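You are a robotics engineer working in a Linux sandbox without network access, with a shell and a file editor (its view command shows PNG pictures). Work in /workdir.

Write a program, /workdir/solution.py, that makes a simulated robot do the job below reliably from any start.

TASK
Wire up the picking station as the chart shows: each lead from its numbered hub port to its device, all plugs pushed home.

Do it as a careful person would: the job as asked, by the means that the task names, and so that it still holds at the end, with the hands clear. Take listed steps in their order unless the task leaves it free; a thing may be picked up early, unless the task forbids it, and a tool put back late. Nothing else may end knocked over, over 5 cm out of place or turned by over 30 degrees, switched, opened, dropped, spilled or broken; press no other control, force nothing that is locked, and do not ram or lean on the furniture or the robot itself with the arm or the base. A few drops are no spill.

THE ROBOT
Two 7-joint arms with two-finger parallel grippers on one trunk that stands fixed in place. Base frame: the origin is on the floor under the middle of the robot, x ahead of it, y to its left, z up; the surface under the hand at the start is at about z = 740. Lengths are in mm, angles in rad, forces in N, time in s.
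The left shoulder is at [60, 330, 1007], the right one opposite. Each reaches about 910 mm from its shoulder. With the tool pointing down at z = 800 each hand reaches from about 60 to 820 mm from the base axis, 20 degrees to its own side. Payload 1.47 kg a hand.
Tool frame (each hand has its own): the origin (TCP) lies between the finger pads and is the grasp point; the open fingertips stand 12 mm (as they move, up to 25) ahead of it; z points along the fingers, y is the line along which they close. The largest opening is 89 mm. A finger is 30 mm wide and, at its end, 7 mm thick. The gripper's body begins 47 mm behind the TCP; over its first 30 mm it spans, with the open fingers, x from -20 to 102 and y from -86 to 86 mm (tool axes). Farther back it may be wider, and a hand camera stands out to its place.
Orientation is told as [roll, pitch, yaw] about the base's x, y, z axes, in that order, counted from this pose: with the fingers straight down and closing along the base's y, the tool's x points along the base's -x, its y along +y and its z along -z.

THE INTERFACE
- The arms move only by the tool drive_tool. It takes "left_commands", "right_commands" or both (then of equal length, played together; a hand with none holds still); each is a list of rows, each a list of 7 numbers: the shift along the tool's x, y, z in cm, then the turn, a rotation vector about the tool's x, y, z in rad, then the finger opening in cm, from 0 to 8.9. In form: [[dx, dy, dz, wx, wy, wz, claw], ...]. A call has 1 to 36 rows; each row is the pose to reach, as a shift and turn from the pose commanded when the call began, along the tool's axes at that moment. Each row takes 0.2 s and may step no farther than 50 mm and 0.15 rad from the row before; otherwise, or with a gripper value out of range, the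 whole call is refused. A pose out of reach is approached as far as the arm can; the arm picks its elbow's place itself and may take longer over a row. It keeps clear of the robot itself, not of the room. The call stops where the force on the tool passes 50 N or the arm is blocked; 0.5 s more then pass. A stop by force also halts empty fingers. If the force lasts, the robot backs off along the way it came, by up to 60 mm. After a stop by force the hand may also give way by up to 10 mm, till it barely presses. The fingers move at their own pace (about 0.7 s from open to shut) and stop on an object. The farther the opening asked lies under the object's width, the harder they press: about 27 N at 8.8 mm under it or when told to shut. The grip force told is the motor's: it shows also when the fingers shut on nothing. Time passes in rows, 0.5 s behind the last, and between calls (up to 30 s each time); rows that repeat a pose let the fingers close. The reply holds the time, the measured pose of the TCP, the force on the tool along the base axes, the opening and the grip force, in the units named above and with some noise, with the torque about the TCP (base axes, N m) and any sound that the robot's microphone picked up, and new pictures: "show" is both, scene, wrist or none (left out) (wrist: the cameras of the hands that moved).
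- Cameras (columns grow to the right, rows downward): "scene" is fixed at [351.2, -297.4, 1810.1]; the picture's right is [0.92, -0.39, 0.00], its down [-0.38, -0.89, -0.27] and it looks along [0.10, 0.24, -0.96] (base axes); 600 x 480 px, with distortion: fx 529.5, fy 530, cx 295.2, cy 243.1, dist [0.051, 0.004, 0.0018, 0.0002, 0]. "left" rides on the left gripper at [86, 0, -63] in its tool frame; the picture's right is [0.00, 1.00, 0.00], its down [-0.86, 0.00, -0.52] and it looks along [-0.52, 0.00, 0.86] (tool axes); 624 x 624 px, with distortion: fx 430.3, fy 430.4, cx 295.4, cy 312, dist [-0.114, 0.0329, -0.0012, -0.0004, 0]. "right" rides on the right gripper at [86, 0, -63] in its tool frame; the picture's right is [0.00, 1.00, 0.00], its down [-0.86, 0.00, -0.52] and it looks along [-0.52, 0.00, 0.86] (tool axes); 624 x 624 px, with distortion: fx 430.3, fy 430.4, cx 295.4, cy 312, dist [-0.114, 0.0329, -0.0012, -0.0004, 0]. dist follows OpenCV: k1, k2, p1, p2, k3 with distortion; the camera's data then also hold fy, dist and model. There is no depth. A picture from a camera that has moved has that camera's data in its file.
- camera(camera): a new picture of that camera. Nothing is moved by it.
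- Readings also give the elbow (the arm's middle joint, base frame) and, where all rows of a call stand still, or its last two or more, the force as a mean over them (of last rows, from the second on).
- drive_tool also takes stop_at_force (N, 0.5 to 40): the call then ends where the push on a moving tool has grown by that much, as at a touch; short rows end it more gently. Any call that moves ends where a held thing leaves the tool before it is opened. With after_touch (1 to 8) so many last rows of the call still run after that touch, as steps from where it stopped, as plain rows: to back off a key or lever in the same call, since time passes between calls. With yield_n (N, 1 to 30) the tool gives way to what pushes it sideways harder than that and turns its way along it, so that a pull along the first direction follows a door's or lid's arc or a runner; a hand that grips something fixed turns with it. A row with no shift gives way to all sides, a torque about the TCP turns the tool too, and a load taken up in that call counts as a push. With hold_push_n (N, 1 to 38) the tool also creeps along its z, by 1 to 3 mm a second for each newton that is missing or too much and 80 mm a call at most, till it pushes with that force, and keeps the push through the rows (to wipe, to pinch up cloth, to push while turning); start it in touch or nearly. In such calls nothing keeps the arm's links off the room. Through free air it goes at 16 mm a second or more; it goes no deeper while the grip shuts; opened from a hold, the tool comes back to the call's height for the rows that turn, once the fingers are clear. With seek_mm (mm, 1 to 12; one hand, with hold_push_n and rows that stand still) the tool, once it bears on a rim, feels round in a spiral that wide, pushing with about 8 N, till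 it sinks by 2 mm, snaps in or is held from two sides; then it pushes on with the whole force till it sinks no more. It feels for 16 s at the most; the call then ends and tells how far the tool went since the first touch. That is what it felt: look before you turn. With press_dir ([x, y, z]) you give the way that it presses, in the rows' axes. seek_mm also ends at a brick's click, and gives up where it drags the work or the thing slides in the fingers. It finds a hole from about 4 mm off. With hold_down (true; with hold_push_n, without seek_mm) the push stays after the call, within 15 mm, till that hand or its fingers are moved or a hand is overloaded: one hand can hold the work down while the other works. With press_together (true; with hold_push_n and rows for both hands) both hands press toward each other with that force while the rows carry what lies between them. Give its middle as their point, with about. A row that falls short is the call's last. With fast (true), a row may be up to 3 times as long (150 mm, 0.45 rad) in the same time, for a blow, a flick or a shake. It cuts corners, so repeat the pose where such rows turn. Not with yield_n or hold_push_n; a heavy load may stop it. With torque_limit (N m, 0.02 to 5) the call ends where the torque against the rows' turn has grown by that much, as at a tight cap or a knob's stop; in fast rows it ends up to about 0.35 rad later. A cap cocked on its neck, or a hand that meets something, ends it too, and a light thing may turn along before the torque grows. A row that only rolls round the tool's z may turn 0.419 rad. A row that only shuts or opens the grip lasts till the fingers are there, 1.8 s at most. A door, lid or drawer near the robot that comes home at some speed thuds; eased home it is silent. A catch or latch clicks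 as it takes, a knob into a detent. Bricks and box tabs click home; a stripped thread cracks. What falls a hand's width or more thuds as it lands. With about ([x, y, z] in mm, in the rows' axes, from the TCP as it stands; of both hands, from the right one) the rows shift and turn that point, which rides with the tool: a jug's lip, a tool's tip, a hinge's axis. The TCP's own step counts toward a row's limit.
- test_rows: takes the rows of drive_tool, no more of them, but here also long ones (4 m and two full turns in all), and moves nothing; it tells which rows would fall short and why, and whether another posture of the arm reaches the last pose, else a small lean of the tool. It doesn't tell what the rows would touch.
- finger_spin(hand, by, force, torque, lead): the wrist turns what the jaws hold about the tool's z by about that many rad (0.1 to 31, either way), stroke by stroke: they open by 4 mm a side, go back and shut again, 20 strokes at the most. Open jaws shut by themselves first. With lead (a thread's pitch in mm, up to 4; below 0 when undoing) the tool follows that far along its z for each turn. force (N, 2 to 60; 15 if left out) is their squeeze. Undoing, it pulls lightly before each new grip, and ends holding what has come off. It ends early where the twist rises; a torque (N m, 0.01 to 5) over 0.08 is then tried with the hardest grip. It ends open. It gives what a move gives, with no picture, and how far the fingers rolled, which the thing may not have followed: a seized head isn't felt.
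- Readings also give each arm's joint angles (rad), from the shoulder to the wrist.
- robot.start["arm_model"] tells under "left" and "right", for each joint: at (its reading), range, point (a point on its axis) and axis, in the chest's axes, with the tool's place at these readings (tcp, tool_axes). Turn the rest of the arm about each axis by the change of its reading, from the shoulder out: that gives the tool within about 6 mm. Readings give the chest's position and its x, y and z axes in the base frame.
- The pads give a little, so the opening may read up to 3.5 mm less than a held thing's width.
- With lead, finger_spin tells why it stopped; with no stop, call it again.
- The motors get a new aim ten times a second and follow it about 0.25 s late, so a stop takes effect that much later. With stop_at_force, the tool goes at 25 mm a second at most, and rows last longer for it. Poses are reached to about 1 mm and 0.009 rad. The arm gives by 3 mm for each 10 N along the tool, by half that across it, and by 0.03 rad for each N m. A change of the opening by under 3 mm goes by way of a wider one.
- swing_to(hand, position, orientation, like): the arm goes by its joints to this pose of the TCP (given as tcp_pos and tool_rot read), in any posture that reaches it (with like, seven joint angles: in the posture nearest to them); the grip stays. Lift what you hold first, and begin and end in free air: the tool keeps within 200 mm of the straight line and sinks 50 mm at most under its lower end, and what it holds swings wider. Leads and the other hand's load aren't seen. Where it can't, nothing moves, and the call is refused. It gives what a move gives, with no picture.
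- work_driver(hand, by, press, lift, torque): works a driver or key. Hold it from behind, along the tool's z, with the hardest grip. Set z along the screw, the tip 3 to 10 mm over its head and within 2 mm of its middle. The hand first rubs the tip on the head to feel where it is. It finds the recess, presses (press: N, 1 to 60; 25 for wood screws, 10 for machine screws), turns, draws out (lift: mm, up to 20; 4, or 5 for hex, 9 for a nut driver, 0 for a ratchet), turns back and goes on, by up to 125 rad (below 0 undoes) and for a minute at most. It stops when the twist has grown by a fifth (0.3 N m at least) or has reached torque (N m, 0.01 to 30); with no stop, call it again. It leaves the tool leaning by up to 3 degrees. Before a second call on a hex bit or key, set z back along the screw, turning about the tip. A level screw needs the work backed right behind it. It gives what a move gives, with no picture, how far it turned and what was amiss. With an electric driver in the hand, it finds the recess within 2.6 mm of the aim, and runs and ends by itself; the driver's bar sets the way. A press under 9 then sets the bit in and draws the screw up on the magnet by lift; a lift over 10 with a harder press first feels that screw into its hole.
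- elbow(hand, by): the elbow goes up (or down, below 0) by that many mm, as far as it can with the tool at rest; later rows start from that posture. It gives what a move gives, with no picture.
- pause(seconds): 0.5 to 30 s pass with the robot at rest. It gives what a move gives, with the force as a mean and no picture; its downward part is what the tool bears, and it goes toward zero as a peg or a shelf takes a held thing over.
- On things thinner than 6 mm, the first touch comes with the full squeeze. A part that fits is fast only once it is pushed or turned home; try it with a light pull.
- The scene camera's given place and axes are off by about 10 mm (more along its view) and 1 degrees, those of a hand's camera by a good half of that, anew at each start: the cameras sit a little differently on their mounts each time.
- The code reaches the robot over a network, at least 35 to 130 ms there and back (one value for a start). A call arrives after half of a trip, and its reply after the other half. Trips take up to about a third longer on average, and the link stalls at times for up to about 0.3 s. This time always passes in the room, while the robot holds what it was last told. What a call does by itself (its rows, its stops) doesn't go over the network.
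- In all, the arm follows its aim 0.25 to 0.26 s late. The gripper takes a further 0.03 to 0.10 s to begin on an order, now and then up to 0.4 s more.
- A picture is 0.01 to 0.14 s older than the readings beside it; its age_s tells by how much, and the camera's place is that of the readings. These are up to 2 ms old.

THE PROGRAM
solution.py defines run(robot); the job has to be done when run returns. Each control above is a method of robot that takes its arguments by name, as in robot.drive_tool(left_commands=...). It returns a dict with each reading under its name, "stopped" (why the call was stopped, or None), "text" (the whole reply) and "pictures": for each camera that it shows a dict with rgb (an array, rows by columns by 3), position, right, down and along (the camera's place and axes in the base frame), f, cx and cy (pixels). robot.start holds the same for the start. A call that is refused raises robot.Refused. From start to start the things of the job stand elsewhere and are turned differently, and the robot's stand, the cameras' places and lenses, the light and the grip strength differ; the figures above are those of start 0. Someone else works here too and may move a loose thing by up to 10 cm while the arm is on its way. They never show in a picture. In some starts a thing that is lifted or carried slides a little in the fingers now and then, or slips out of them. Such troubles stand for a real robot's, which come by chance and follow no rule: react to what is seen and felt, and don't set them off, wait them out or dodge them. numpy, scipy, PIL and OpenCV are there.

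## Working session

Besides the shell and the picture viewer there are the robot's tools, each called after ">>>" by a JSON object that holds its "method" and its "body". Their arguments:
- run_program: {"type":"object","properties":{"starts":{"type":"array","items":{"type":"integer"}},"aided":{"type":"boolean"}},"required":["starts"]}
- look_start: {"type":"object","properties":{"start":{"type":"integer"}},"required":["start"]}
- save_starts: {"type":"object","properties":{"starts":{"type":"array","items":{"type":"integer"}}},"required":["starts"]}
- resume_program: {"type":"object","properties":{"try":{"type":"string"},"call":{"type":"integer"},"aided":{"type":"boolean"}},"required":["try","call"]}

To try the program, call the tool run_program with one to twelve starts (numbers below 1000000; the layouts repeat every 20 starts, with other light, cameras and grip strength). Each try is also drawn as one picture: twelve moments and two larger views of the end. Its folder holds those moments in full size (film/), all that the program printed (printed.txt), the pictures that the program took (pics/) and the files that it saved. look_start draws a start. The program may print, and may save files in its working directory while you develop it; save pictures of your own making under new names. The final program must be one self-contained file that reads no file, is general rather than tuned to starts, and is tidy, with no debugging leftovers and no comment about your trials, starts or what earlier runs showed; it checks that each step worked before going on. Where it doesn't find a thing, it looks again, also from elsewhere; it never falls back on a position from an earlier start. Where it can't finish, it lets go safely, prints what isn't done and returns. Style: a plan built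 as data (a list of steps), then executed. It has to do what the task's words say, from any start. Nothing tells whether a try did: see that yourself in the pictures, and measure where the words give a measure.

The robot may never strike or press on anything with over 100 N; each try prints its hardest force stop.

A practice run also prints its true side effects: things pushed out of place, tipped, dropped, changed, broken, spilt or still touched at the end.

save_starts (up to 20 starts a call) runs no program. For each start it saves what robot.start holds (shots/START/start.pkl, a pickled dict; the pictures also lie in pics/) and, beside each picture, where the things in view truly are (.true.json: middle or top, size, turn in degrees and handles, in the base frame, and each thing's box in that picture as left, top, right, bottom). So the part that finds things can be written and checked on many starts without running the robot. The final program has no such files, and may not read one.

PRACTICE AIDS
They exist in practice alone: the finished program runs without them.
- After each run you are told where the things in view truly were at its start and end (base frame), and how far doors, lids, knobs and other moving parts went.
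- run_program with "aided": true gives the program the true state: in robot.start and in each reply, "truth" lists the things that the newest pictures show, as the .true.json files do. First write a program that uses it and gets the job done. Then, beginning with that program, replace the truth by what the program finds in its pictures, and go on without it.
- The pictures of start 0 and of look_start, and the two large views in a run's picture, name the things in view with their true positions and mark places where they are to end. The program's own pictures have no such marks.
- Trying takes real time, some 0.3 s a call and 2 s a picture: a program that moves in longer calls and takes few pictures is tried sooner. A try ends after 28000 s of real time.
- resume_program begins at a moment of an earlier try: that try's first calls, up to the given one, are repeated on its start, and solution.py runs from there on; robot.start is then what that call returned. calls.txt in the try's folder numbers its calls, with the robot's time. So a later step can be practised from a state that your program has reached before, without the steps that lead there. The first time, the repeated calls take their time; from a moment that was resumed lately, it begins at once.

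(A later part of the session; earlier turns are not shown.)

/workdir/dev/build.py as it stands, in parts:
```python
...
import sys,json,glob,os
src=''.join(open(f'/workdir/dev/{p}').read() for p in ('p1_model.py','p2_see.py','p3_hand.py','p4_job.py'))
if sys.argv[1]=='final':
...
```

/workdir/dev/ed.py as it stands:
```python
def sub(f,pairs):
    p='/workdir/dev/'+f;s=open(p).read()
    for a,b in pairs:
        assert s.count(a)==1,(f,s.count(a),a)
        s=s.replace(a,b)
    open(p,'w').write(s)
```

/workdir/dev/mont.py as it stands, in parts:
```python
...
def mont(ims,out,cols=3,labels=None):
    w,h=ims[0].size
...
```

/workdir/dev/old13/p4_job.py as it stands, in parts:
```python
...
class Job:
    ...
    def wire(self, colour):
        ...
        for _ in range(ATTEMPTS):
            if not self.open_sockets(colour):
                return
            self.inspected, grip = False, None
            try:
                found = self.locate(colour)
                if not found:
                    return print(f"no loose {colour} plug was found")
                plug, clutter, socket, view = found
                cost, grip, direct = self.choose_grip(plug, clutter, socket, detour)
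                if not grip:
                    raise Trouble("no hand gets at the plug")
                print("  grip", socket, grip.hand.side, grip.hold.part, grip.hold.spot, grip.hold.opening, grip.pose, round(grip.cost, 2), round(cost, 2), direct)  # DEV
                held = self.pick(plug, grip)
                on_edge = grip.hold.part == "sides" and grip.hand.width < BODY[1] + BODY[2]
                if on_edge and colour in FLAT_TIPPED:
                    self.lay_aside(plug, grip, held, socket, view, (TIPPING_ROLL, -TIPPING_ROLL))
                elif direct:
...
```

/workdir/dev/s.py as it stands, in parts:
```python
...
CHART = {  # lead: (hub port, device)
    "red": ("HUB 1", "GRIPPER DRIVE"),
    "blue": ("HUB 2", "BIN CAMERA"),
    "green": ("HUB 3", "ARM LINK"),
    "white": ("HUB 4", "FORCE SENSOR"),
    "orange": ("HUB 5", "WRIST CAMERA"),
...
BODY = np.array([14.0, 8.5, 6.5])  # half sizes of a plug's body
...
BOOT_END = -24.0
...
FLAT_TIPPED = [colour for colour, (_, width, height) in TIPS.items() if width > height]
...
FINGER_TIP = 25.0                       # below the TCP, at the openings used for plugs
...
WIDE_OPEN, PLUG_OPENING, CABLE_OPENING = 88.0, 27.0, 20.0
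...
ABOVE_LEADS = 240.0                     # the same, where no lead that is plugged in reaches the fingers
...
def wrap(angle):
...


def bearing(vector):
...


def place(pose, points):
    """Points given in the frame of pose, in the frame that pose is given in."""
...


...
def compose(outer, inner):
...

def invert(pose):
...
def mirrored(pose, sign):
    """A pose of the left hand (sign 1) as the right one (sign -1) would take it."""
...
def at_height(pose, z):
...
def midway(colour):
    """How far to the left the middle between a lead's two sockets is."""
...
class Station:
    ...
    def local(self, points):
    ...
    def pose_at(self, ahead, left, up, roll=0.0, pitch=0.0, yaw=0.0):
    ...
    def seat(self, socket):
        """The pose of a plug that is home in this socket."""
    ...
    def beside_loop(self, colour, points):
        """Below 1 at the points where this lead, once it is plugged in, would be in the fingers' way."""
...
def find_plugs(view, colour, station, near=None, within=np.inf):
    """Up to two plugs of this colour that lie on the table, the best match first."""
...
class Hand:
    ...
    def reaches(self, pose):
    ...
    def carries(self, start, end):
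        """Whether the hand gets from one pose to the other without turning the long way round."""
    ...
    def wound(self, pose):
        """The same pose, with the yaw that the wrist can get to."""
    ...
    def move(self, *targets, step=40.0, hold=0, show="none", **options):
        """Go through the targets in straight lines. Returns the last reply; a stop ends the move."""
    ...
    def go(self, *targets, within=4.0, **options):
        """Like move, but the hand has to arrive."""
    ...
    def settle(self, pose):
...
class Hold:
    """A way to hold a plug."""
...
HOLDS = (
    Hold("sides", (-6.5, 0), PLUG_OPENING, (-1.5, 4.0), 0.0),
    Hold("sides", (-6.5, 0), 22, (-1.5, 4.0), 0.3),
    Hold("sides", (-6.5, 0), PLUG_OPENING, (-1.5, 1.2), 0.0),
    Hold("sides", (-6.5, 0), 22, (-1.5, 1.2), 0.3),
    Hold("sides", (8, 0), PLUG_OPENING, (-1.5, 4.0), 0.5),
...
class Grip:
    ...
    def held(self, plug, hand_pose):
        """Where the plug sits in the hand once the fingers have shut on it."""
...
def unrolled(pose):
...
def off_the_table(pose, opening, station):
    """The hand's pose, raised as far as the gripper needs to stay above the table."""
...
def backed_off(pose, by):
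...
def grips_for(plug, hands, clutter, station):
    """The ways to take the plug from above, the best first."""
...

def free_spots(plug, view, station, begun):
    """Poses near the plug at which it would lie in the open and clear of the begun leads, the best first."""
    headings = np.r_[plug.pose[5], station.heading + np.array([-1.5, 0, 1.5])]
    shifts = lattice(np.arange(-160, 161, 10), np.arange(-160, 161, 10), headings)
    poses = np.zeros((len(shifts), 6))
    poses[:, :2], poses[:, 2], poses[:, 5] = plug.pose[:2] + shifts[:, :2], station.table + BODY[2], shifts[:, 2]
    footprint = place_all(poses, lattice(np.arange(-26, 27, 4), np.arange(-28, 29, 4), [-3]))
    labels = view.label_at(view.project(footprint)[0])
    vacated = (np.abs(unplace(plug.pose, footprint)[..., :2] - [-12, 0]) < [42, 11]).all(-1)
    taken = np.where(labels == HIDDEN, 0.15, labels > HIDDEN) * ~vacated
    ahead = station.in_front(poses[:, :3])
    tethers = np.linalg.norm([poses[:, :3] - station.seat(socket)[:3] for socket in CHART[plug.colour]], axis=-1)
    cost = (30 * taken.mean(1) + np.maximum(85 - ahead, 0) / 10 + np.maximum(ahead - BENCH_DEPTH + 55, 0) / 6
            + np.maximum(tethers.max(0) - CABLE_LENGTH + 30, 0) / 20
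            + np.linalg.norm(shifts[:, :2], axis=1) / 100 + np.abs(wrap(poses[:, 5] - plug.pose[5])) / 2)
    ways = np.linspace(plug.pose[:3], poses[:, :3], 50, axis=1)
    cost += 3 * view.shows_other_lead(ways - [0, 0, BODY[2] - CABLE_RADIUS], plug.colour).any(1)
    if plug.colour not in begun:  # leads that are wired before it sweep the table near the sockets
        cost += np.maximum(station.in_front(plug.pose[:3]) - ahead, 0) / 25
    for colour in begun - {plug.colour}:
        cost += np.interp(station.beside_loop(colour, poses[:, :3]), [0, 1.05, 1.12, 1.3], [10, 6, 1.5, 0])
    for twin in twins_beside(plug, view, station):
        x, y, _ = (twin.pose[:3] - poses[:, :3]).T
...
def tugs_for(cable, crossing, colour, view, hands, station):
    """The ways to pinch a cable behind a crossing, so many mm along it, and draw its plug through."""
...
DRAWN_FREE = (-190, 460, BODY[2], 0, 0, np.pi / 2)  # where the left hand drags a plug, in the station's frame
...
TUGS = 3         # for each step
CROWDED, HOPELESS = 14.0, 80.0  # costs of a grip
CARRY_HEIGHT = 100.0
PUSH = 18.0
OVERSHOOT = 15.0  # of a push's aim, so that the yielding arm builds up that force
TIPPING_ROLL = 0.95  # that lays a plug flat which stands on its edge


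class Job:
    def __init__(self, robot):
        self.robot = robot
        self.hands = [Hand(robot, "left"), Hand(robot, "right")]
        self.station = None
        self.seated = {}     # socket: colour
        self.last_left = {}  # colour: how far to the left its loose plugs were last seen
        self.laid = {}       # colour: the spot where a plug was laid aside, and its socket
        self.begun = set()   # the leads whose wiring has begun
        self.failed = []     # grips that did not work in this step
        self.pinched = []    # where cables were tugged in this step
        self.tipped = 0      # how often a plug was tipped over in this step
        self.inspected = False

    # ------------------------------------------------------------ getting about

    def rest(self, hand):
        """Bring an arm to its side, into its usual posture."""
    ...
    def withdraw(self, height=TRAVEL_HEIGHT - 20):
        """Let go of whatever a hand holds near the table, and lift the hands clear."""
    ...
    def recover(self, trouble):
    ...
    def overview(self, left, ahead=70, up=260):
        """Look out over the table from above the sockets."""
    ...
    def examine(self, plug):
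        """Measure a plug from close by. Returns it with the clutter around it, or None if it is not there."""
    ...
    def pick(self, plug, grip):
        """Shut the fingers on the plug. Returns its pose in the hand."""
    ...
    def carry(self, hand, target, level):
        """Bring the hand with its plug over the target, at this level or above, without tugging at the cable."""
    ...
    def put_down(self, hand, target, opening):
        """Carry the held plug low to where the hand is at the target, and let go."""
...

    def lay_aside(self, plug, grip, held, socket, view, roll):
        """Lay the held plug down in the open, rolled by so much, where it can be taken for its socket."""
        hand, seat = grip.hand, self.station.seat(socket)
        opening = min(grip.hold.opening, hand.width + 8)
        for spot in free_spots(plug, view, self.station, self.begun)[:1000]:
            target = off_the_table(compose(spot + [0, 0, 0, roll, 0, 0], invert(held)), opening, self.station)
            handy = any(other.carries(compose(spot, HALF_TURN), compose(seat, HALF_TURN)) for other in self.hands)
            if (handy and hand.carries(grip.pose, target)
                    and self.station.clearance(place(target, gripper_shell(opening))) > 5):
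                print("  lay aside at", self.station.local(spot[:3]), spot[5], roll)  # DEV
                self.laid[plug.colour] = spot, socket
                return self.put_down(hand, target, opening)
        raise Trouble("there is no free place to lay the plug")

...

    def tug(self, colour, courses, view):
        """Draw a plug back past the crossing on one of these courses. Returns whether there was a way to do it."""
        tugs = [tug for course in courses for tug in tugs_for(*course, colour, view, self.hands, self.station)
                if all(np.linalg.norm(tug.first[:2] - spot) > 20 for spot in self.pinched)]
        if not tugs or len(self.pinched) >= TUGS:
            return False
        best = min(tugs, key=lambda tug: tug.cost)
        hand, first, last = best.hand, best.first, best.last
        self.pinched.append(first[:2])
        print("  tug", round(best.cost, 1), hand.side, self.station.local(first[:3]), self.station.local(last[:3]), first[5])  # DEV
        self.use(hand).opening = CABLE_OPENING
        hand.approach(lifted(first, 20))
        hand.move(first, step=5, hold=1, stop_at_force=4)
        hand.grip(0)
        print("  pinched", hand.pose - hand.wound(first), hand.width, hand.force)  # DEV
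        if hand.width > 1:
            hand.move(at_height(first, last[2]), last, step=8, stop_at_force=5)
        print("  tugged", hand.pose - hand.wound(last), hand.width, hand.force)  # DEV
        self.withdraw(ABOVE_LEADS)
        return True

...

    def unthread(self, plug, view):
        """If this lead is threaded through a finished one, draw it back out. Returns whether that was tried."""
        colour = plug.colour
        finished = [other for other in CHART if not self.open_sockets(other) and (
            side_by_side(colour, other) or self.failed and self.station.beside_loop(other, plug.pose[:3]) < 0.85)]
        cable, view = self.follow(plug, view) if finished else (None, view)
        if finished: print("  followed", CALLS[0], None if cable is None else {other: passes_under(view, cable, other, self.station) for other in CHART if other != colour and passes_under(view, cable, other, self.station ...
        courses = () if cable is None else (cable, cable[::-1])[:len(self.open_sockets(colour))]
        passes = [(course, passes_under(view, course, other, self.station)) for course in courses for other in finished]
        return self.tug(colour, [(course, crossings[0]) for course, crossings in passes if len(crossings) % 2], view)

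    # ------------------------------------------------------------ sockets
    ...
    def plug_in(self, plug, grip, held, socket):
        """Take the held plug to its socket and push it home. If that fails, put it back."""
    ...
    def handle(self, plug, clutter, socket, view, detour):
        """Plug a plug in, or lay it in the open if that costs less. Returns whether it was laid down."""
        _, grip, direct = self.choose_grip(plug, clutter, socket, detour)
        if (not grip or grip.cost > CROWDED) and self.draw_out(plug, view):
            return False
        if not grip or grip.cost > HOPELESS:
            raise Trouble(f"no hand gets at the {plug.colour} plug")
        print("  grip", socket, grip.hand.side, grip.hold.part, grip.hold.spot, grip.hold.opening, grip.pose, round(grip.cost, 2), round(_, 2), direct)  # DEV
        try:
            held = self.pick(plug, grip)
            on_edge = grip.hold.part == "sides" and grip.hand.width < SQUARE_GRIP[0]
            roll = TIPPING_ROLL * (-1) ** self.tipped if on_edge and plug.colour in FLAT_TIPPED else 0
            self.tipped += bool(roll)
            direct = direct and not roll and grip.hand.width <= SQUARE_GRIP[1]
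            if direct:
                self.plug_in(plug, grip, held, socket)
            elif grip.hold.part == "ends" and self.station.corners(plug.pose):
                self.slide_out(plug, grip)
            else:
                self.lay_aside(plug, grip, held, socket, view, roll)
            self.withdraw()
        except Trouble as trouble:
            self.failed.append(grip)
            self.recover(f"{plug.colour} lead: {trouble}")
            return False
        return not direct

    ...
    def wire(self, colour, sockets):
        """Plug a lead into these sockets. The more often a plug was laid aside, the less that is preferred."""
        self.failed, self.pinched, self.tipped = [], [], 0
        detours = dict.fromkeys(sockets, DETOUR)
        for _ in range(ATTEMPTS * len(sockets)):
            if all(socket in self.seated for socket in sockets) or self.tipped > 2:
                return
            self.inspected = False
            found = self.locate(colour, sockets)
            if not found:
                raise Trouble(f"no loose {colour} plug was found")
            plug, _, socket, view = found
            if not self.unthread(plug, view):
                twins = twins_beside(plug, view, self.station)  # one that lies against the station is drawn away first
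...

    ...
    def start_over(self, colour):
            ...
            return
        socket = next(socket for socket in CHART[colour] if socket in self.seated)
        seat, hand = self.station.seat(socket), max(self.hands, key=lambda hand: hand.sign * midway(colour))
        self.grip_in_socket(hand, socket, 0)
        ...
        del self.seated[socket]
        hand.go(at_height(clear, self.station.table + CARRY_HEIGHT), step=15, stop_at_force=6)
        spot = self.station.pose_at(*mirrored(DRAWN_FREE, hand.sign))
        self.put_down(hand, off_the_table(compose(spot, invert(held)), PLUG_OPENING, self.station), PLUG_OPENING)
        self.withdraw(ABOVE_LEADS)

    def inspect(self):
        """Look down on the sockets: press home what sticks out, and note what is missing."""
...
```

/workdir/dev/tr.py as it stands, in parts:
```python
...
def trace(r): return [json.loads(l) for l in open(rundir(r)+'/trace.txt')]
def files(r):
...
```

```bash
cd /workdir/dev; python3 - <<'E'
from ed import sub
sub('p3_hand.py',[
('''def free_spots(plug, view, station, begun):
    """Poses near the plug at which it would lie in the open and clear of the begun leads, the best first."""
    headings = np.r_[plug.pose[5], station.heading + np.array([-1.5, 0, 1.5])]
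''','''def free_spots(plug, heading, view, station, begun):
    """Poses near the plug and this heading, in the open and clear of the begun leads, the best first."""
    headings = np.r_[heading, station.heading + np.array([-1.5, 0, 1.5])]
'''),
("np.abs(wrap(poses[:, 5] - plug.pose[5])) / 2)","np.abs(wrap(poses[:, 5] - heading)) / 2)"),
])
sub('p4_job.py',[
("TIPPING_ROLL = 0.95  # that lays a plug flat which stands on its edge\n",
 "TIPPINGS = (  # roll and turn that lay a plug flat which stands on its edge; the turn bends its cable anew\n"
 "    (0.95, 0), (-0.95, 1.5), (0.95, -1.5), (-0.95, -1.5), (0.95, 1.5), (-0.95, 0),\n)\n"),
("CARRY_HEIGHT = 100.0\n","CARRY_HEIGHT, DRAG_HEIGHT = 100.0, 70.0\n"),
("        self.pinched = []    # where cables were tugged in this step\n","        self.pinched = []    # where leads were tugged or dragged in this step\n"),
("        self.inspected = False\n\n    # ------------------------------------------------------------ getting about",
 "        self.tippings = itertools.cycle(TIPPINGS)\n        self.inspected = False\n\n    # ------------------------------------------------------------ getting about"),
('''    def lay_aside(self, plug, grip, held, socket, view, roll):
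        """Lay the held plug down in the open, rolled by so much, where it can be taken for its socket."""
''','''    def lay_aside(self, plug, grip, held, socket, view, roll, turned):
        """Lay the held plug down in the open, rolled and turned by so much, where it can be taken for its socket."""
'''),
("free_spots(plug, view, self.station, self.begun)","free_spots(plug, plug.pose[5] + turned, view, self.station, self.begun)"),
('''spot[5], roll)  # DEV''','''spot[5], roll, turned)  # DEV'''),
('''    def tug(self, colour, courses, view):
        """Draw a plug back past the crossing on one of these courses. Returns whether there was a way to do it."""
        tugs = [tug for course in courses for tug in tugs_for(*course, colour, view, self.hands, self.station)
                if all(np.linalg.norm(tug.first[:2] - spot) > 20 for spot in self.pinched)]
''','''    def hand_beside(self, colour):
        return max(self.hands, key=lambda hand: hand.sign * midway(colour))

    def far_out(self, hand, held):
        """The hand's pose that lays the held plug so far out that its lead slides free of the others."""
        spot = self.station.pose_at(*mirrored(DRAWN_FREE, hand.sign))
        return off_the_table(compose(spot, invert(held)), PLUG_OPENING, self.station)

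    def drag_out(self, colour, hand, held, height):
        """Drag a loose lead far out by the held plug, which is then meant for the lead's device."""
        target = self.far_out(hand, held)
        self.last_left[colour] = self.station.local(target[:3])[1]
        self.laid[colour] = compose(target, held), CHART[colour][1]
        self.carry(hand, target, self.station.table + height)
        print("  dragged", hand.force, hand.width)  # DEV
        self.put_down(hand, target, PLUG_OPENING)
        self.withdraw(ABOVE_LEADS)

    def drag_free(self, plug, clutter):
        """Take this plug and drag its lead out from among the others. Returns whether there was a way to do it."""
        hand = self.hand_beside(plug.colour)
        grips = (grip for grip in grips_for(plug, [hand], clutter, self.station)
                 if grip.hold.part == "sides" and grip.cost < CROWDED
                 and hand.carries(grip.pose, self.far_out(hand, grip.held(plug, grip.pose))))
        grip = next(grips, None)
        if not grip or len(self.pinched) >= TUGS - 1:
            return False
        self.pinched.append(plug.pose[:2])
        print("  drag", grip.hold.spot, grip.pose, round(grip.cost, 1))  # DEV
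        try:
            self.drag_out(plug.colour, hand, self.pick(plug, grip), DRAG_HEIGHT)
        except Trouble as trouble:
            self.recover(f"{plug.colour} lead: {trouble}")
        return True

    def tug(self, colour, courses, view, clear_of=()):
        """Draw a plug back past the crossing on one of these courses. Returns whether there was a way to do it."""
        tugs = [tug for course in courses for tug in tugs_for(*course, colour, view, self.hands, self.station)
                if all(np.linalg.norm(tug.first[:2] - spot) > 20 for spot in self.pinched)
                and all(self.station.beside_loop(other, tug.last[:3]) > 1 for other in clear_of)]
'''),
("    def unthread(self, plug, view):","    def unthread(self, plug, clutter, view):"),
('''        return self.tug(colour, [(course, crossings[0]) for course, crossings in passes if len(crossings) % 2], view)
''','''        threaded = [(course, crossings[0]) for course, crossings in passes if len(crossings) % 2]
        if threaded and len(courses) == 2 and self.drag_free(plug, clutter):
            return True
        return self.tug(colour, threaded, view, clear_of=finished)
'''),
('''            roll = TIPPING_ROLL * (-1) ** self.tipped if on_edge and plug.colour in FLAT_TIPPED else 0
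''','''            roll, turned = next(self.tippings) if on_edge and plug.colour in FLAT_TIPPED else (0, 0)
'''),
("self.lay_aside(plug, grip, held, socket, view, roll)\n","self.lay_aside(plug, grip, held, socket, view, roll, turned)\n"),
('''            plug, _, socket, view = found
            if not self.unthread(plug, view):''','''            plug, clutter, socket, view = found
            if not self.unthread(plug, clutter, view):'''),
("self.station.seat(socket), max(self.hands, key=lambda hand: hand.sign * midway(colour))","self.station.seat(socket), self.hand_beside(colour)"),
('''        hand.go(at_height(clear, self.station.table + CARRY_HEIGHT), step=15, stop_at_force=6)
        spot = self.station.pose_at(*mirrored(DRAWN_FREE, hand.sign))
        self.put_down(hand, off_the_table(compose(spot, invert(held)), PLUG_OPENING, self.station), PLUG_OPENING)
        self.withdraw(ABOVE_LEADS)
''','''        self.drag_out(colour, hand, held, CARRY_HEIGHT)
'''),
])
E
export PLAN='[("wire","green",("HUB 3","ARM LINK")),("inspect",),("wire","green",("HUB 3","ARM LINK")),("park",)]'; OPEN="HUB 3,ARM LINK" python3 build.py dev 0 041_start312 265; python3 -m pyflakes s.py 2>/dev/null | head
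```

```text
/workdir/runs/041_start312 None
```

>>> {"method": "resume_program", "body": {"try": "041_start312", "call": 265}}

```text
start 312: the program ran to its end; ended at 1218 s after 178 calls; force stops 0; side effects: none; picture: runs/045_start312/film.png
truly, at the start (base frame, mm): blue lead middle [376.0, 194.0, 742.0]; blue plug middle [285.0, 114.0, 746.0], turned 144.0 degrees; blue plug middle [320.0, 87.0, 746.0], turned 142.0 degrees; red lead middle [389.0, 268.0, 745.0]; red plug middle [426.0, 151.0, 747.0], turned -152.0 degrees; red plug middle [476.0, 183.0, 747.0], turned -146.0 degrees; green lead middle [378.0, -100.0, 742.0]; green plug middle [322.0, -211.0, 746.0], turned 169.0 degrees; green plug middle [377.0, -224.0, 747.0], turned 167.0 degrees; orange lead middle [402.0, -118.0, 743.0]; orange plug middle [421.0, 2.0, 747.0], turned -20.0 degrees; orange plug middle [461.0, -15.0, 746.0], turned -23.0 degrees; white lead middle [281.0, -419.0, 742.0]; white plug middle [296.0, -296.0, 746.0], turned -17.0 degrees; white plug middle [338.0, -310.0, 746.0], turned -17.0 degrees; yellow lead middle [422.0, -426.0, 742.0]
truly, at the end (base frame, mm): blue lead middle [463.0, 126.0, 771.0]; blue plug middle [531.0, -31.0, 785.0], turned -90.0 degrees; blue plug middle [530.0, 285.0, 785.0], turned -90.0 degrees; red lead middle [424.0, 118.0, 760.0]; red plug middle [531.0, 15.0, 785.0], turned -90.0 degrees; red plug middle [531.0, 195.0, 785.0], turned -90.0 degrees; green lead middle [374.0, 35.0, 755.0]; green plug middle [532.0, -77.0, 785.0], turned -90.0 degrees; green plug middle [357.0, 182.0, 751.0], turned 76.0 degrees; orange lead middle [421.0, -217.0, 761.0]; orange plug middle [530.0, -169.0, 785.0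], turned -91.0 degrees; orange plug middle [530.0, -305.0, 785.0], turned -90.0 degrees; white lead middle [436.0, -259.0, 768.0]; white plug middle [533.0, -123.0, 785.0], turned -90.0 degrees; white plug middle [533.0, -395.0, 785.0], turned -91.0 degrees; yellow lead middle [437.0, -350.0, 763.0]
.6
  grip ARM LINK left sides (-6.5, 0) 27.0 [358.27 201.09 770.42   0.    -0.02   2.5 ] 1.34 2.83 True
  gripped [-0.07  0.11 -0.42  0.   -0.   -0.  ] 12.6 [ 0.06 -0.3   0.29]
  lay aside at [-201.39  305.78    6.5 ] 1.0033939706067851 0.95 -1.5
== inspect () call 365 t 1010.8
  inspect {'GRIPPER DRIVE': np.float64(1.0), 'BIN CAMERA': np.float64(0.5)} 366
  inspect {'HUB 1': np.float64(-1.0), 'HUB 2': np.float64(-1.25), 'HUB 3': np.float64(-1.0)} 368
  inspect {'HUB 4': np.float64(-0.75), 'HUB 5': np.float64(-0.5), 'HUB 6': np.float64(-1.25)} 369
  inspect {'FORCE SENSOR': np.float64(-0.5), 'WRIST CAMERA': np.float64(-0.75), 'SIGNAL LAMP': np.float64(-0.5)} 370
== wire ('green', ('HUB 3', 'ARM LINK')) call 370 t 1025.5
  overview #372 gr[-189.4, 275.6, 6.5]r0.00p0.00h118m0.09
  close #375 gr[-186.1, 275.9, 10.4]r1.16p-0.02h118m0.09
  followed 376 {} 12.4
  grip ARM LINK left sides (-6.5, 0) 27.0 [354.16 165.26 772.58  -0.35  -0.02   2.05] 2.53 4.02 True
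  gripped [ 0.24 -0.36 -0.48  0.    0.01  0.  ] 13.2 [ 0.04 -0.16  0.07]
  lay aside at [-186.04  315.86    6.5 ] 0.5549046678501273 -0.95 -1.5
  overview #390 gr[-161.7, 307.6, 6.5]r0.00p0.00h92m0.26
  close #393 gr[-158.7, 307.0, 9.3]r-1.55p0.02h92m0.14
  followed 394 {} 13.3
  grip ARM LINK left sides (8, 0) 27.0 [385.13 214.77 770.14   0.    -0.02  -1.53] 1.39 6.89 False
  gripped [ 0.07 -0.17  0.56 -0.    0.    0.  ] 13.2 [-0.09  0.14 -0.12]
  lay aside at [-178.7   316.99    6.5 ] -1.4995212882209326 0.95 1.5
  overview #409 gr[-169.8, 297.4, 6.5]r0.00p0.00h-15m0.22
  close #412 gr[-167.1, 298.0, 10.3]r-1.09p-0.02h-14m0.10
  followed 413 {} 16.6
  grip ARM LINK left ends (4, 19.2) 50 [385.23 215.16 769.63  -0.02   0.     1.32] 4.3 11.3 False
  gripped [ 0.47 -0.46 -0.13 -0.    0.    0.  ] 0.0 [-0.06  0.28 -0.12]
green lead: the fingers shut to 0 mm, not on the plug's ends
  overview #423 gr[-167.5, 288.7, 6.5]r0.00p0.00h-14m0.22 gr[-181.2, 289.8, 6.5]r0.00p0.00h-177m0.45
  close #426 gr[-164.0, 289.2, 13.2]r-1.14p-0.22h-11m0.10
  followed 427 {} 15.4
  grip ARM LINK left sides (-6.5, 0) 27.0 [365.14 191.64 773.8    0.     0.39   2.94] 1.13 2.62 True
  gripped [ 0.86  0.06 -0.1  -0.    0.   -0.  ] 13.6 [ 0.01  0.29 -0.09]
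  lay aside at [-194.01  309.21    6.5 ] 6.08434699644082 -0.95 0
== park () call 440 t 1203.9
  swing left [ 377.8   512.1  1082.7     0.01    0.      3.14] [-2.62 -0.45  1.64  1.57 -2.69 -1.55  2.16]
== end () call 443 t 1218.0
Not done: the green lead is not plugged into ARM LINK
```

```bash
cd /workdir/dev; head -42 ../runs/045_start312/printed.txt | cut -c1-170; python3 - <<'E'
import tr,mont
from PIL import Image
F=tr.files('045_start312');T={t['n']:t for t in tr.trace('045_start312')}
ns=[n for n in F if T[n]['tcp_pos'][2]>960]
mont.mont([Image.open(F[n]).convert('RGB').crop((0,0,624,450)).resize((470,339),Image.LANCZOS) for n in ns],'/workdir/v/a.png',4,ns)
E
```

```text
== wire ('green', ('HUB 3', 'ARM LINK')) call 265 t 740.2
  overview #269 gr[-272.8, -105.1, 6.5]r0.00p0.00h-172m0.20 gr[-233.2, -87.8, 6.5]r0.00p0.00h-126m0.26
  close #272 gr[-230.9, -86.2, 12.2]r1.18p-0.10h-127m0.12 gr[-272.7, -105.1, 6.5]r0.00p0.00h-174m0.16
  followed 272 {'white': [147, 312], 'orange': [119], 'yellow': [213, 256]} 25.9
  drag (-6.5, 0) [ 318.76 -179.79  775.18    0.     -0.1    -2.21] 2.3
  gripped [ 0.44 -0.81  0.02 -0.   -0.    0.  ] 13.9 [0.16 0.38 0.22]
  dragged [ 0.8  0.  -0.1] 13.4
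  swing left [ 377.4   510.2  1079.2    -0.     -0.      3.15] [-2.47  0.68  2.31  2.07 -0.49  1.57 -0.03]
  overview #292 gr[-197.1, 457.2, 6.5]r0.00p0.00h107m0.13
  close #295 gr[-193.8, 457.0, 9.8]r1.32p0.02h108m0.11
  followed 295 None 25.9
  grip ARM LINK left sides (-6.5, 0) 27.0 [352.17 350.53 770.84   0.    -0.02  -1.25] 0.72 2.21 True
  gripped [ 0.03  0.47 -0.94  0.   -0.    0.  ] 13.2 [-0.16  0.29  0.09]
  lay aside at [-203.88  307.03    6.5 ] 1.8880969034082322 0.95 0
  overview #310 gr[-145.2, 80.3, 6.5]r0.00p0.00h-26m0.15 gr[-212.4, 303.9, 6.5]r0.00p0.00h97m0.16
  close #314 gr[-143.1, 80.6, 6.5]r0.00p0.00h-24m0.12
  followed 314 {} 9.7
  grip HUB 3 right sides (-6.5, 0) 27.0 [395.25 -17.49 767.46   0.     0.     2.72] 1.27 2.8 True
  gripped [ 0.25  0.09 -0.46  0.    0.   -0.  ] 16.5 [ 0.02 -0.09  0.14]
   heard 325 snap
  pushed [ 0.72  0.85  0.1   0.   -0.01  0.01] [-1.7  0.8 -2.5] snap True
  overview #330 gr[-209.3, 299.3, 6.5]r0.00p0.00h124m0.16
  close #333 gr[-206.4, 299.0, 9.6]r1.34p-0.02h124m0.08
  followed 334 {} 11.5
  grip ARM LINK left sides (-6.5, 0) 27.0 [341.64 192.58 770.37   0.    -0.02   2.16] 1.31 2.8 True
  gripped [ 0.56 -0.08  0.03  0.   -0.   -0.  ] 13.1 [ 0.01 -0.12  0.11]
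  lay aside at [-206.41  299.      6.5 ] 3.6597320661434045 -0.95 1.5
  overview #347 gr[-195.4, 305.9, 6.5]r0.00p0.00h144m0.22 gr[-186.5, 295.5, 6.5]r0.00p0.00h-64m0.48
  close #350 gr[-191.4, 305.8, 9.6]r1.35p-0.02h143m0.09
  followed 351 {} 13.6
  grip ARM LINK left sides (-6.5, 0) 27.0 [358.27 201.09 770.42   0.    -0.02   2.5 ] 1.34 2.83 True
  gripped [-0.07  0.11 -0.42  0.   -0.   -0.  ] 12.6 [ 0.06 -0.3   0.29]
  lay aside at [-201.39  305.78    6.5 ] 1.0033939706067851 0.95 -1.5
== inspect () call 365 t 1010.8
  inspect {'GRIPPER DRIVE': np.float64(1.0), 'BIN CAMERA': np.float64(0.5)} 366
  inspect {'HUB 1': np.float64(-1.0), 'HUB 2': np.float64(-1.25), 'HUB 3': np.float64(-1.0)} 368
  inspect {'HUB 4': np.float64(-0.75), 'HUB 5': np.float64(-0.5), 'HUB 6': np.float64(-1.25)} 369
  inspect {'FORCE SENSOR': np.float64(-0.5), 'WRIST CAMERA': np.float64(-0.75), 'SIGNAL LAMP': np.float64(-0.5)} 370
== wire ('green', ('HUB 3', 'ARM LINK')) call 370 t 1025.5
  overview #372 gr[-189.4, 275.6, 6.5]r0.00p0.00h118m0.09
  close #375 gr[-186.1, 275.9, 10.4]r1.16p-0.02h118m0.09
  followed 376 {} 12.4
```

View /workdir/v/a.png

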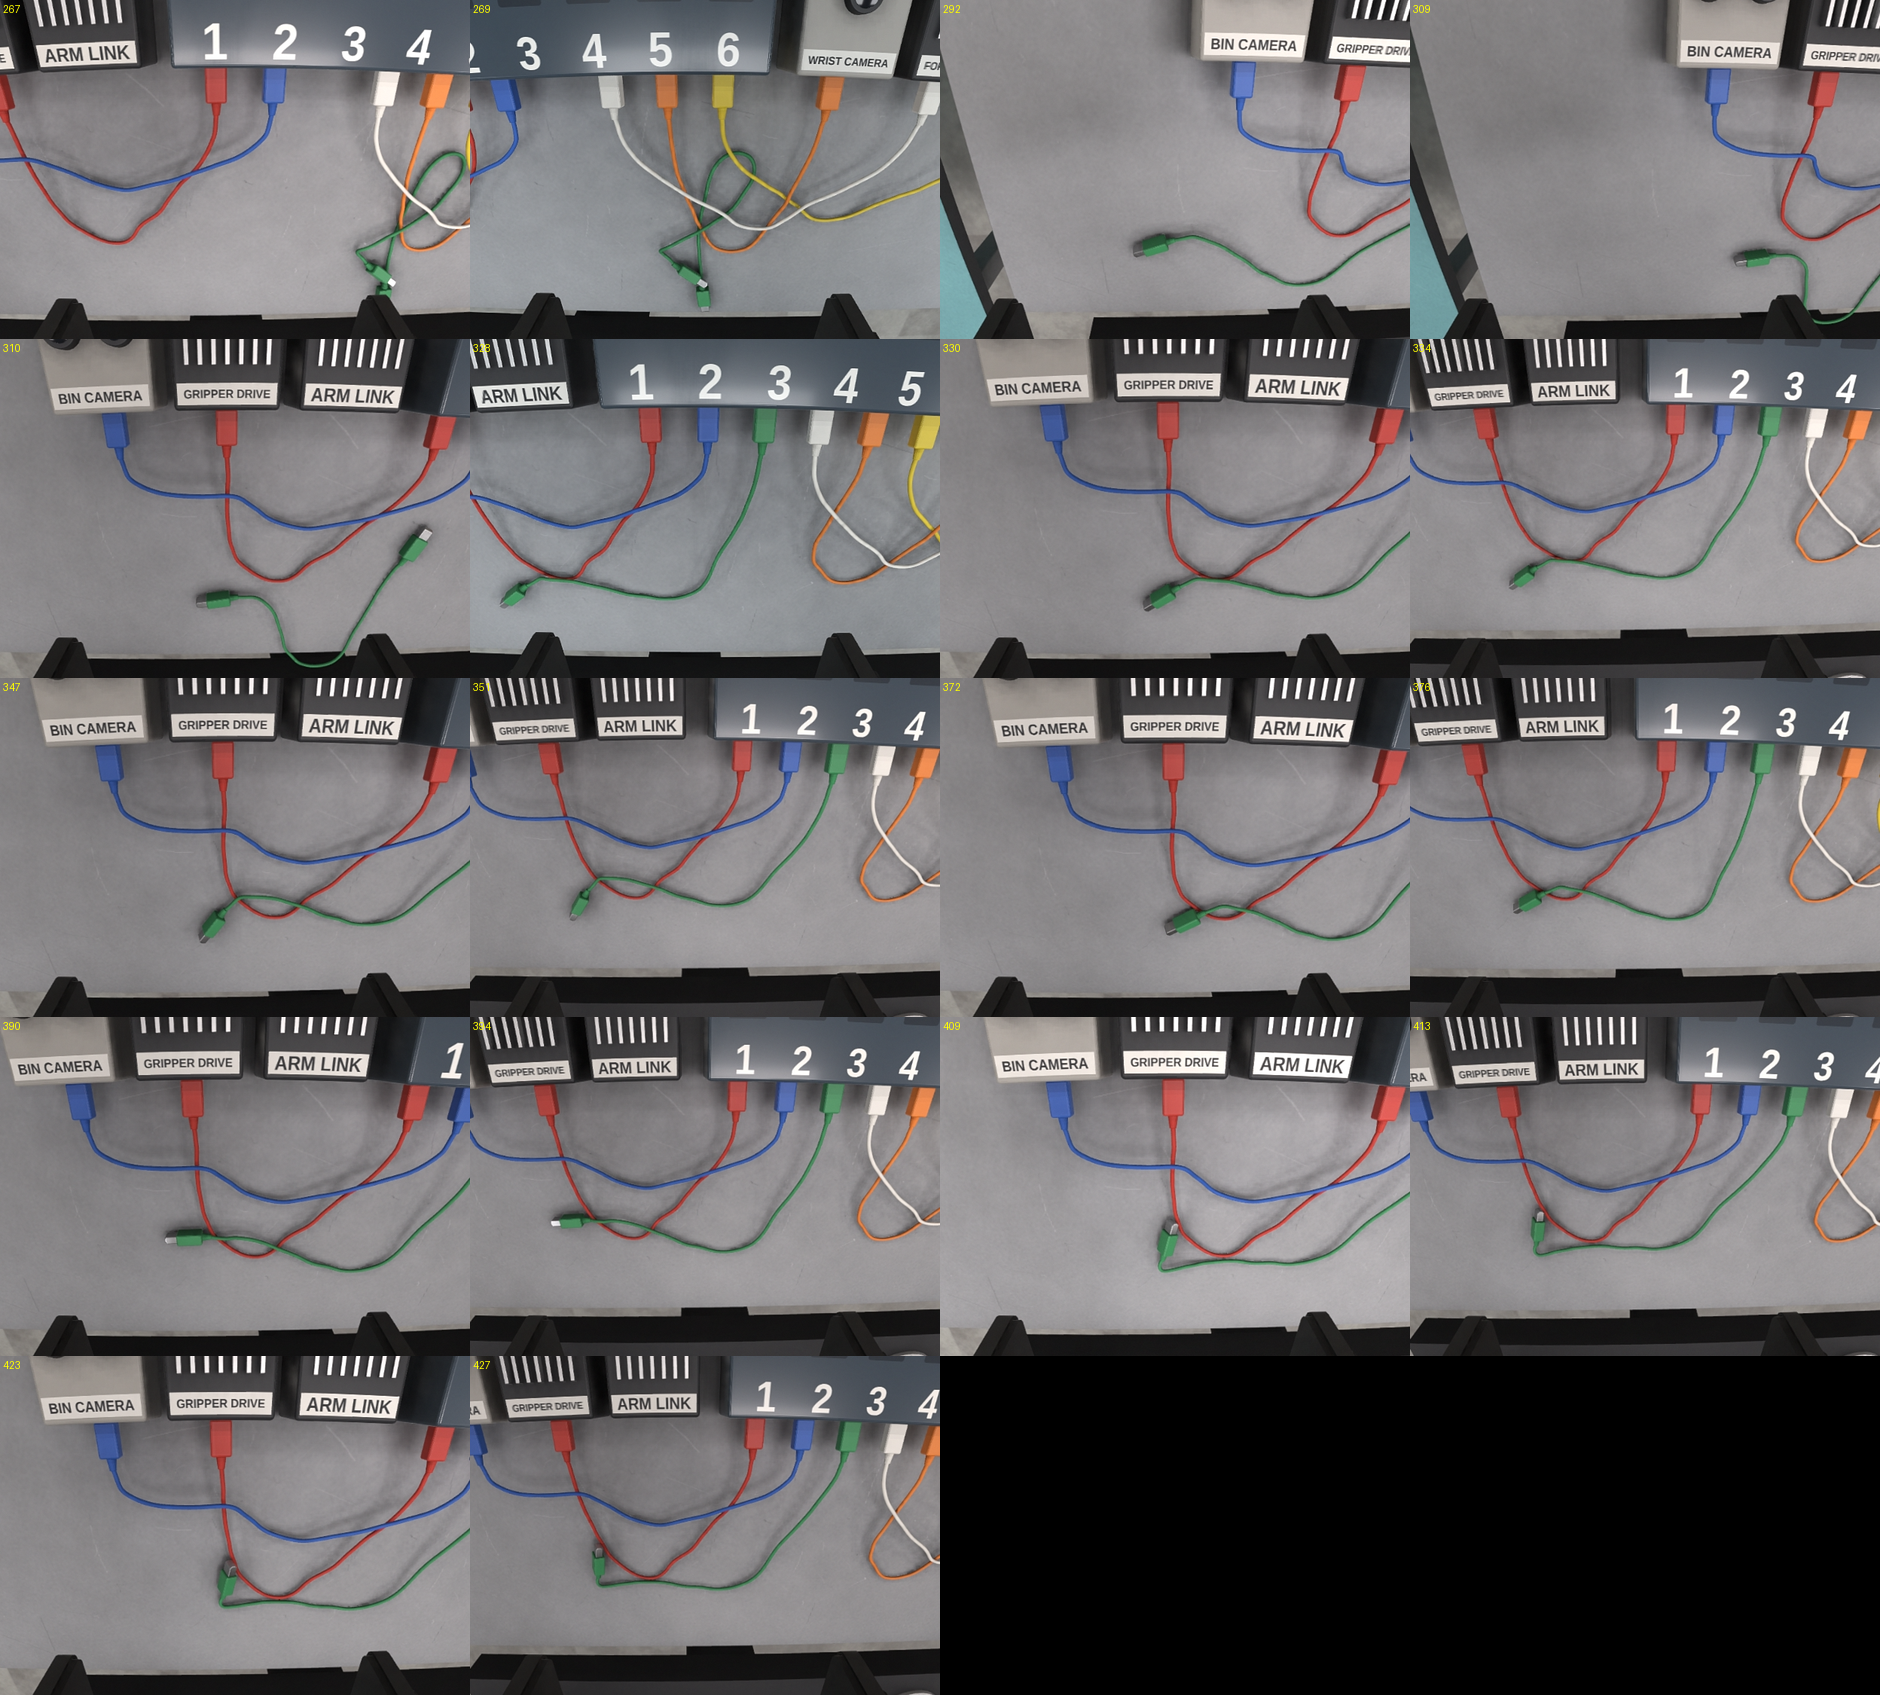

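```bash
cd /workdir/runs; grep -A4 -E "lay aside.* -?0\.95" 02*/printed.txt 03*/printed.txt 2>/dev/null | grep -E "lay aside|close|gripped" | grep -v "03[4-8]_" | cut -c1-150 | head -30; cd ../dev; python3 tr.py 045_start312 324 330 | cut -c1-170; cat > e_tip2.py <<'E'
VARIANTS = [("taut", 0.95), ("taut", -0.95), ("high", 0.95), ("high", -0.95)]
def experiment(job):
    hand = job.hands[0]
    for how, roll in VARIANTS + [(None, 0)]:
        view = job.overview(280)
        plug, clutter = job.examine(find_plugs(view, "green", job.station)[0])
        if abs(plug.pose[3]) < 0.7 or not how: break
        anchor = place(job.station.seat("HUB 3"), [BOOT_END, 0, 0])
        way = np.array([-0.48, 0.877, 0])
        def at(d, z, r): return np.r_[(anchor + d * way)[:2], job.station.table + z, r, 0, bearing(way)]
        for grip in grips_for(plug, [hand], clutter, job.station):
            held = grip.held(plug, grip.pose)
            if grip.hold.part == "sides" and hand.carries(grip.pose, compose(at(390, 20, roll), invert(held))): break
        print("variant", how, roll, grip.hold.spot, grip.pose)
        held = job.pick(plug, grip)
        G = lambda *a: compose(at(*a), invert(held))
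        try:
            if how == "taut":
                job.carry(hand, G(350, 30, roll), G(350, 30, roll)[2])
                r = hand.move(G(410, 30, roll), step=1.5, stop_at_force=2, hold=2)
                print("   taut at", (compose(hand.pose, held)[:3] - anchor) @ way, hand.force, r["stopped"] and 1, hand.width)
                hand.move(G(365, 30, roll), step=10)
                job.put_down(hand, off_the_table(G(365, 6.5, roll), 22, job.station), 22)
            else:
                hand.go(at_height(hand.pose, job.station.table + 60), G(240, 220, 0), step=15, hold=3, stop_at_force=5)
                hand.go(G(330, 40, roll), step=15, stop_at_force=5)
                job.put_down(hand, off_the_table(G(330, 6.5, roll), 22, job.station), 22)
            job.withdraw()
        except Trouble as t: job.recover(t)
E
cp ../runs/041_start312/base.json ../runs/045_start312/; OPEN="ARM LINK" EXP=e_tip2.py python3 build.py dev 0 045_start312 328
```

```text
032_start152/printed.txt:  lay aside at [-227.49  -54.38    6.5 ] 3.3460695387947887 0.95
032_start152/printed.txt-  close #311 gr[-227.2, -61.4, 8.7]r-1.56p0.05h-178m0.13
032_start152/printed.txt:  lay aside at [-227.19  -51.38    6.5 ] 3.1723375129605382 -0.95
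032_start152/printed.txt:  lay aside at [-226.39  -42.05    6.5 ] 2.972784364322049 0.95
032_start152/printed.txt-  close #359 gr[-226.5, -49.8, 8.7]r1.54p0.03h171m0.14
032_start152/printed.txt:  lay aside at [-226.55  -49.83    6.5 ] 2.9905723443743746 -0.95
032_start152/printed.txt-  close #378 gr[-224.7, -39.6, 8.6]r1.57p0.04h173m0.12
032_start152/printed.txt:  lay aside at [-224.72  -39.64    6.5 ] 3.011904260666574 0.95
032_start152/printed.txt-  close #398 gr[-226.7, -45.9, 8.7]r1.55p0.04h173m0.14
032_start152/printed.txt:  lay aside at [-226.74  -45.86    6.5 ] 3.011081054524678 -0.95
032_start152/printed.txt:  lay aside at [-223.52  -35.77    6.5 ] 2.984465676629004 0.95
032_start152/printed.txt:  lay aside at [-224.12  -42.43    6.5 ] 2.972596221952674 -0.95
032_start152/printed.txt-  close #477 gr[-220.2, -29.3, 8.4]r1.56p-0.00h167m0.11
032_start152/printed.txt:  lay aside at [-220.17  -29.31    6.5 ] 2.9100500529519935 0.95
032_start152/printed.txt-  close #495 gr[-223.1, -37.3, 8.8]r1.57p0.02h169m0.12
032_start152/printed.txt:  lay aside at [-223.07  -37.26    6.5 ] 2.9415061886615526 -0.95
032_start152/printed.txt-  close #512 gr[-219.3, -27.0, 8.6]r1.57p0.00h167m0.12
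032_start152/printed.txt:  lay aside at [-219.32  -26.99    6.5 ] 2.923110607381129 0.95
032_start152/printed.txt:  lay aside at [-221.81  -34.1     6.5 ] 2.918047638522694 -0.95
032_start152/printed.txt-  close #562 gr[-217.2, -23.3, 8.6]r1.56p0.01h166m0.12
032_start152/printed.txt:  lay aside at [-217.19  -23.34    6.5 ] 2.90130424895881 0.95
032_start152/printed.txt-  close #578 gr[-220.4, -30.3, 8.5]r-1.56p0.01h167m0.13
032_start152/printed.txt:  lay aside at [-220.36  -30.3     6.5 ] 2.918407575385756 -0.95
032_start152/printed.txt-  close #595 gr[-217.8, -22.3, 8.5]r1.56p-0.00h163m0.12
032_start152/printed.txt:  lay aside at [-217.76  -22.3     6.5 ] 2.847296725373164 0.95
032_start152/printed.txt-  close #612 gr[-220.5, -28.9, 8.4]r-1.57p-0.01h166m0.12
032_start152/printed.txt:  lay aside at [-220.48  -28.91    6.5 ] 2.8970090728796363 -0.95
032_start152/printed.txt:  lay aside at [-217.24  -18.97    6.5 ] 2.8116093234947734 0.95
032_start152/printed.txt-  close #659 gr[-218.6, -26.0, 8.3]r-1.57p-0.01h168m0.11
032_start152/printed.txt:  lay aside at [-218.62  -26.      6.5 ] 2.925700461217944 -0.95
324 r 2 909.1 [505.7, -76.9, 805.0] [0.0, -0.002, -3.138] F [0.0, -0.4, 0.9] T [0.01, -0.01, 0.0] w 17.1 el [215.5, -291.5, 1256.7] {} 
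325 r 25 913.8 [524.7, -76.8, 805.6] [0.002, -0.012, -3.135] F [-1.7, 0.8, -2.5] T [0.01, 0.04, -0.05] w 16.9 el [230.9, -293.9, 1249.0] {'stop_at_force': 18.0} stopped i
326 r 2 915.0 [525.1, -77.0, 807.3] [0.005, 0.0, 3.14] F [0.1, 0.2, 0.3] T [0.0, 0.04, -0.03] w 27.1 el [228.7, -294.8, 1246.7] {} 
327 r 4 917.9 [523.6, -77.0, 855.0] [0.0, 0.009, 3.14] F [-0.4, -0.1, 0.5] T [-0.02, 0.0, -0.01] w 27.1 el [204.9, -295.5, 1265.4] {'stop_at_force': 4} 
328 r 6 919.7 [474.4, -19.5, 999.3] [0.002, 0.007, -3.142] F [-0.2, 1.6, 0.9] T [0.0, 0.03, 0.03] w 88.1 el [147.2, -291.4, 1289.7] {'show': 'wrist'} 
329 r 13 923.0 [377.8, -511.3, 1078.7] [-0.002, 0.005, -3.142] F [0.2, 0.4, -1.0] T [0.0, 0.02, -0.01] w 88.1 el [-0.3, -317.6, 1298.1] {} 
330 l 10 926.4 [473.1, 200.9, 997.2] [-0.005, 0.0, 3.141] F [0.2, 0.1, -0.1] T [0.02, 0.01, 0.02] w 88.2 el [61.6, 302.1, 1304.2] {'show': 'wrist'} 
/workdir/runs/045_start312 None
```

>>> {"method": "resume_program", "body": {"try": "045_start312", "call": 328}}

```text
start 312: the program ran to its end; ended at 1130 s after 75 calls; force stops 0; side effects: none; picture: runs/046_start312/film.png
truly, at the start (base frame, mm): blue lead middle [376.0, 194.0, 742.0]; blue plug middle [285.0, 114.0, 746.0], turned 144.0 degrees; blue plug middle [320.0, 87.0, 746.0], turned 142.0 degrees; red lead middle [389.0, 268.0, 745.0]; red plug middle [426.0, 151.0, 747.0], turned -152.0 degrees; red plug middle [476.0, 183.0, 747.0], turned -146.0 degrees; green lead middle [378.0, -100.0, 742.0]; green plug middle [322.0, -211.0, 746.0], turned 169.0 degrees; green plug middle [377.0, -224.0, 747.0], turned 167.0 degrees; orange lead middle [402.0, -118.0, 743.0]; orange plug middle [421.0, 2.0, 747.0], turned -20.0 degrees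; orange plug middle [461.0, -15.0, 746.0], turned -23.0 degrees; white lead middle [281.0, -419.0, 742.0]; white plug middle [296.0, -296.0, 746.0], turned -17.0 degrees; white plug middle [338.0, -310.0, 746.0], turned -17.0 degrees; yellow lead middle [422.0, -426.0, 742.0]
truly, at the end (base frame, mm): blue lead middle [462.0, 125.0, 771.0]; blue plug middle [531.0, -31.0, 785.0], turned -90.0 degrees; blue plug middle [530.0, 285.0, 785.0], turned -90.0 degrees; red lead middle [425.0, 120.0, 760.0]; red plug middle [531.0, 15.0, 785.0], turned -90.0 degrees; red plug middle [531.0, 195.0, 785.0], turned -90.0 degrees; green lead middle [371.0, 37.0, 745.0]; green plug middle [387.0, 206.0, 750.0], turned 2.0 degrees; orange lead middle [431.0, -191.0, 762.0]; orange plug middle [529.0, -302.0, 785.0], turned -98.0 degrees; white lead middle [436.0, -259.0, 766.0]; white plug middle [533.0, -395.0, 785.0], turned -91.0 degrees; yellow lead middle [437.0, -350.0, 762.0]; yellow plug middle [531.0, -485.0, 785.0], turned -90.0 degrees
  close #333 gr[-207.5, 303.1, 9.2]r1.48p0.04h111m0.10
variant taut 0.95 (-6.5, 0) [338.69 197.03 770.41   0.    -0.04  -1.2 ]
  gripped [-0.39 -0.23  0.29 -0.    0.    0.  ] 13.0 [0.11 0.26 0.35]
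   taut at 408.5753991474284 [-0.16 -0.17  0.13] None 13.0
  close #351 gr[-219.1, 340.1, 9.4]r1.38p-0.03h121m0.10
variant taut -0.95 (-6.5, 0) [328.74 233.35 770.2    0.     0.03  -1.02]
  gripped [ 0.06 -0.45 -0.7  -0.   -0.   -0.  ] 13.3 [-0.12 -0.07  0.03]
   ! 358 ["left hand out of reach, approached as far as the arm can: row 5 (row 5: the arm would meet the robot's body; short by 2.0 mm and 0.122 rad)"]
the left hand did not get to [327.13 215.28 781.77   0.95  -0.    -1.07]: out of reach
   ! 359 ["left hand out of reach, approached as far as the arm can: row 2 (row 2: the arm would meet the robot's body; short by 3.0 mm and 0.0 rad)"]
  swing left [ 379.6   512.7  1080.1    -0.      0.      3.14] [ 0.75 -0.73 -0.87  2.05 -0.54  1.61  0.  ]
  close #367 gr[-212.0, 338.3, 9.8]r1.37p-0.02h118m0.10
variant high 0.95 (-6.5, 0) [335.31 231.55 770.65   0.     0.02  -1.08]
  gripped [-0.71 -0.45 -0.45 -0.   -0.   -0.  ] 13.5 [-0.18  0.05  0.07]
  close #385 gr[-202.9, 310.3, 9.3]r1.41p-0.02h116m0.10
variant high -0.95 (-6.5, 0) [344.3  203.34 770.16  -0.     0.02  -1.12]
  gripped [ 0.3  -0.14  0.64  0.    0.   -0.  ] 13.2 [0.07 0.26 0.16]
   ! 394 ["left hand out of reach, approached as far as the arm can: row 11 (row 11: the arm would meet the robot's body; short by 16.0 mm and 0.07 rad)"]
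the left hand did not get to [335.68 197.39 792.55   0.95   0.    -1.07]: out of reach
   ! 395 ["left hand out of reach, approached as far as the arm can: row 5 (row 5: the arm would meet the robot's body; short by 4.0 mm and 0.0 rad)"]
  swing left [ 382.8   514.1  1080.6     0.01   -0.      3.14] [ 0.44 -0.52 -0.73  2.06 -0.34  1.5  -0.19]
  close #403 gr[-158.0, 304.5, 9.8]r1.32p0.01h92m0.11
== end () call 403 t 1130.3
Not done: the green lead is not plugged into ARM LINK
```

```bash
cd /workdir/dev; cat > e_hand.py <<'E'
def experiment(job):
    giver, taker = job.hands
    view = job.overview(280)
    plug, clutter = job.examine(find_plugs(view, "green", job.station)[0])
    hold = Hold("sides", (18, 0), 23, (5, 5), 0)
    pose = backed_off(compose(unrolled(plug.pose), np.array([18, 0, 0, 0, -0.2, np.pi])), FINGER_TIP - 3.5)
    pose = off_the_table(pose, 23, job.station)
    grip = Grip(giver, hold, pose, plug.pose, 0)
    print("giver", pose, giver.reaches(pose))
    held = job.pick(plug, grip)
    meet = lambda hand: job.station.pose_at(-150, 120, 120, roll=-hand.sign * np.pi / 4)
    give = compose(meet(giver), invert(held))
    job.carry(giver, give, give[2])
    giver.settle(give)
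    print("at meeting", giver.pose - giver.wound(give), giver.width, giver.joints)
    grasp = backed_off(np.array([-13, 0, 0, 0, 0.3, np.pi]), FINGER_TIP - 4)
    take = compose(meet(taker), grasp)
    taker.opening = PLUG_OPENING
    r = taker.move(backed_off(take, 60), show="wrist")
    print("near", taker.pose - taker.wound(backed_off(take, 60)), taker.joints)
    r = taker.move(take, step=5, hold=1, stop_at_force=4, show="wrist")
    print("there", taker.pose - taker.wound(take), taker.force, r["stopped"], r["text"][-400:])
    job.robot.camera(camera="left"); job.robot.camera(camera="scene")
    taker.settle(take)
    taker.grip(0)
    print("took", taker.width, taker.force)
    giver.grip(PLUG_OPENING)
    giver.move(backed_off(giver.pose, 50), step=10)
    job.rest(giver)
    taker.view()
    back = compose(job.station.pose_at(-190, 200, BODY[2]), grasp)
    job.plug_in(plug, Grip(taker, HOLDS[0], back, plug.pose, 0), invert(grasp), "ARM LINK")
    job.withdraw()
    job.inspect()
E
OPEN="ARM LINK" EXP=e_hand.py python3 build.py dev 0 045_start312 328
```

```text
/workdir/runs/045_start312 None
```

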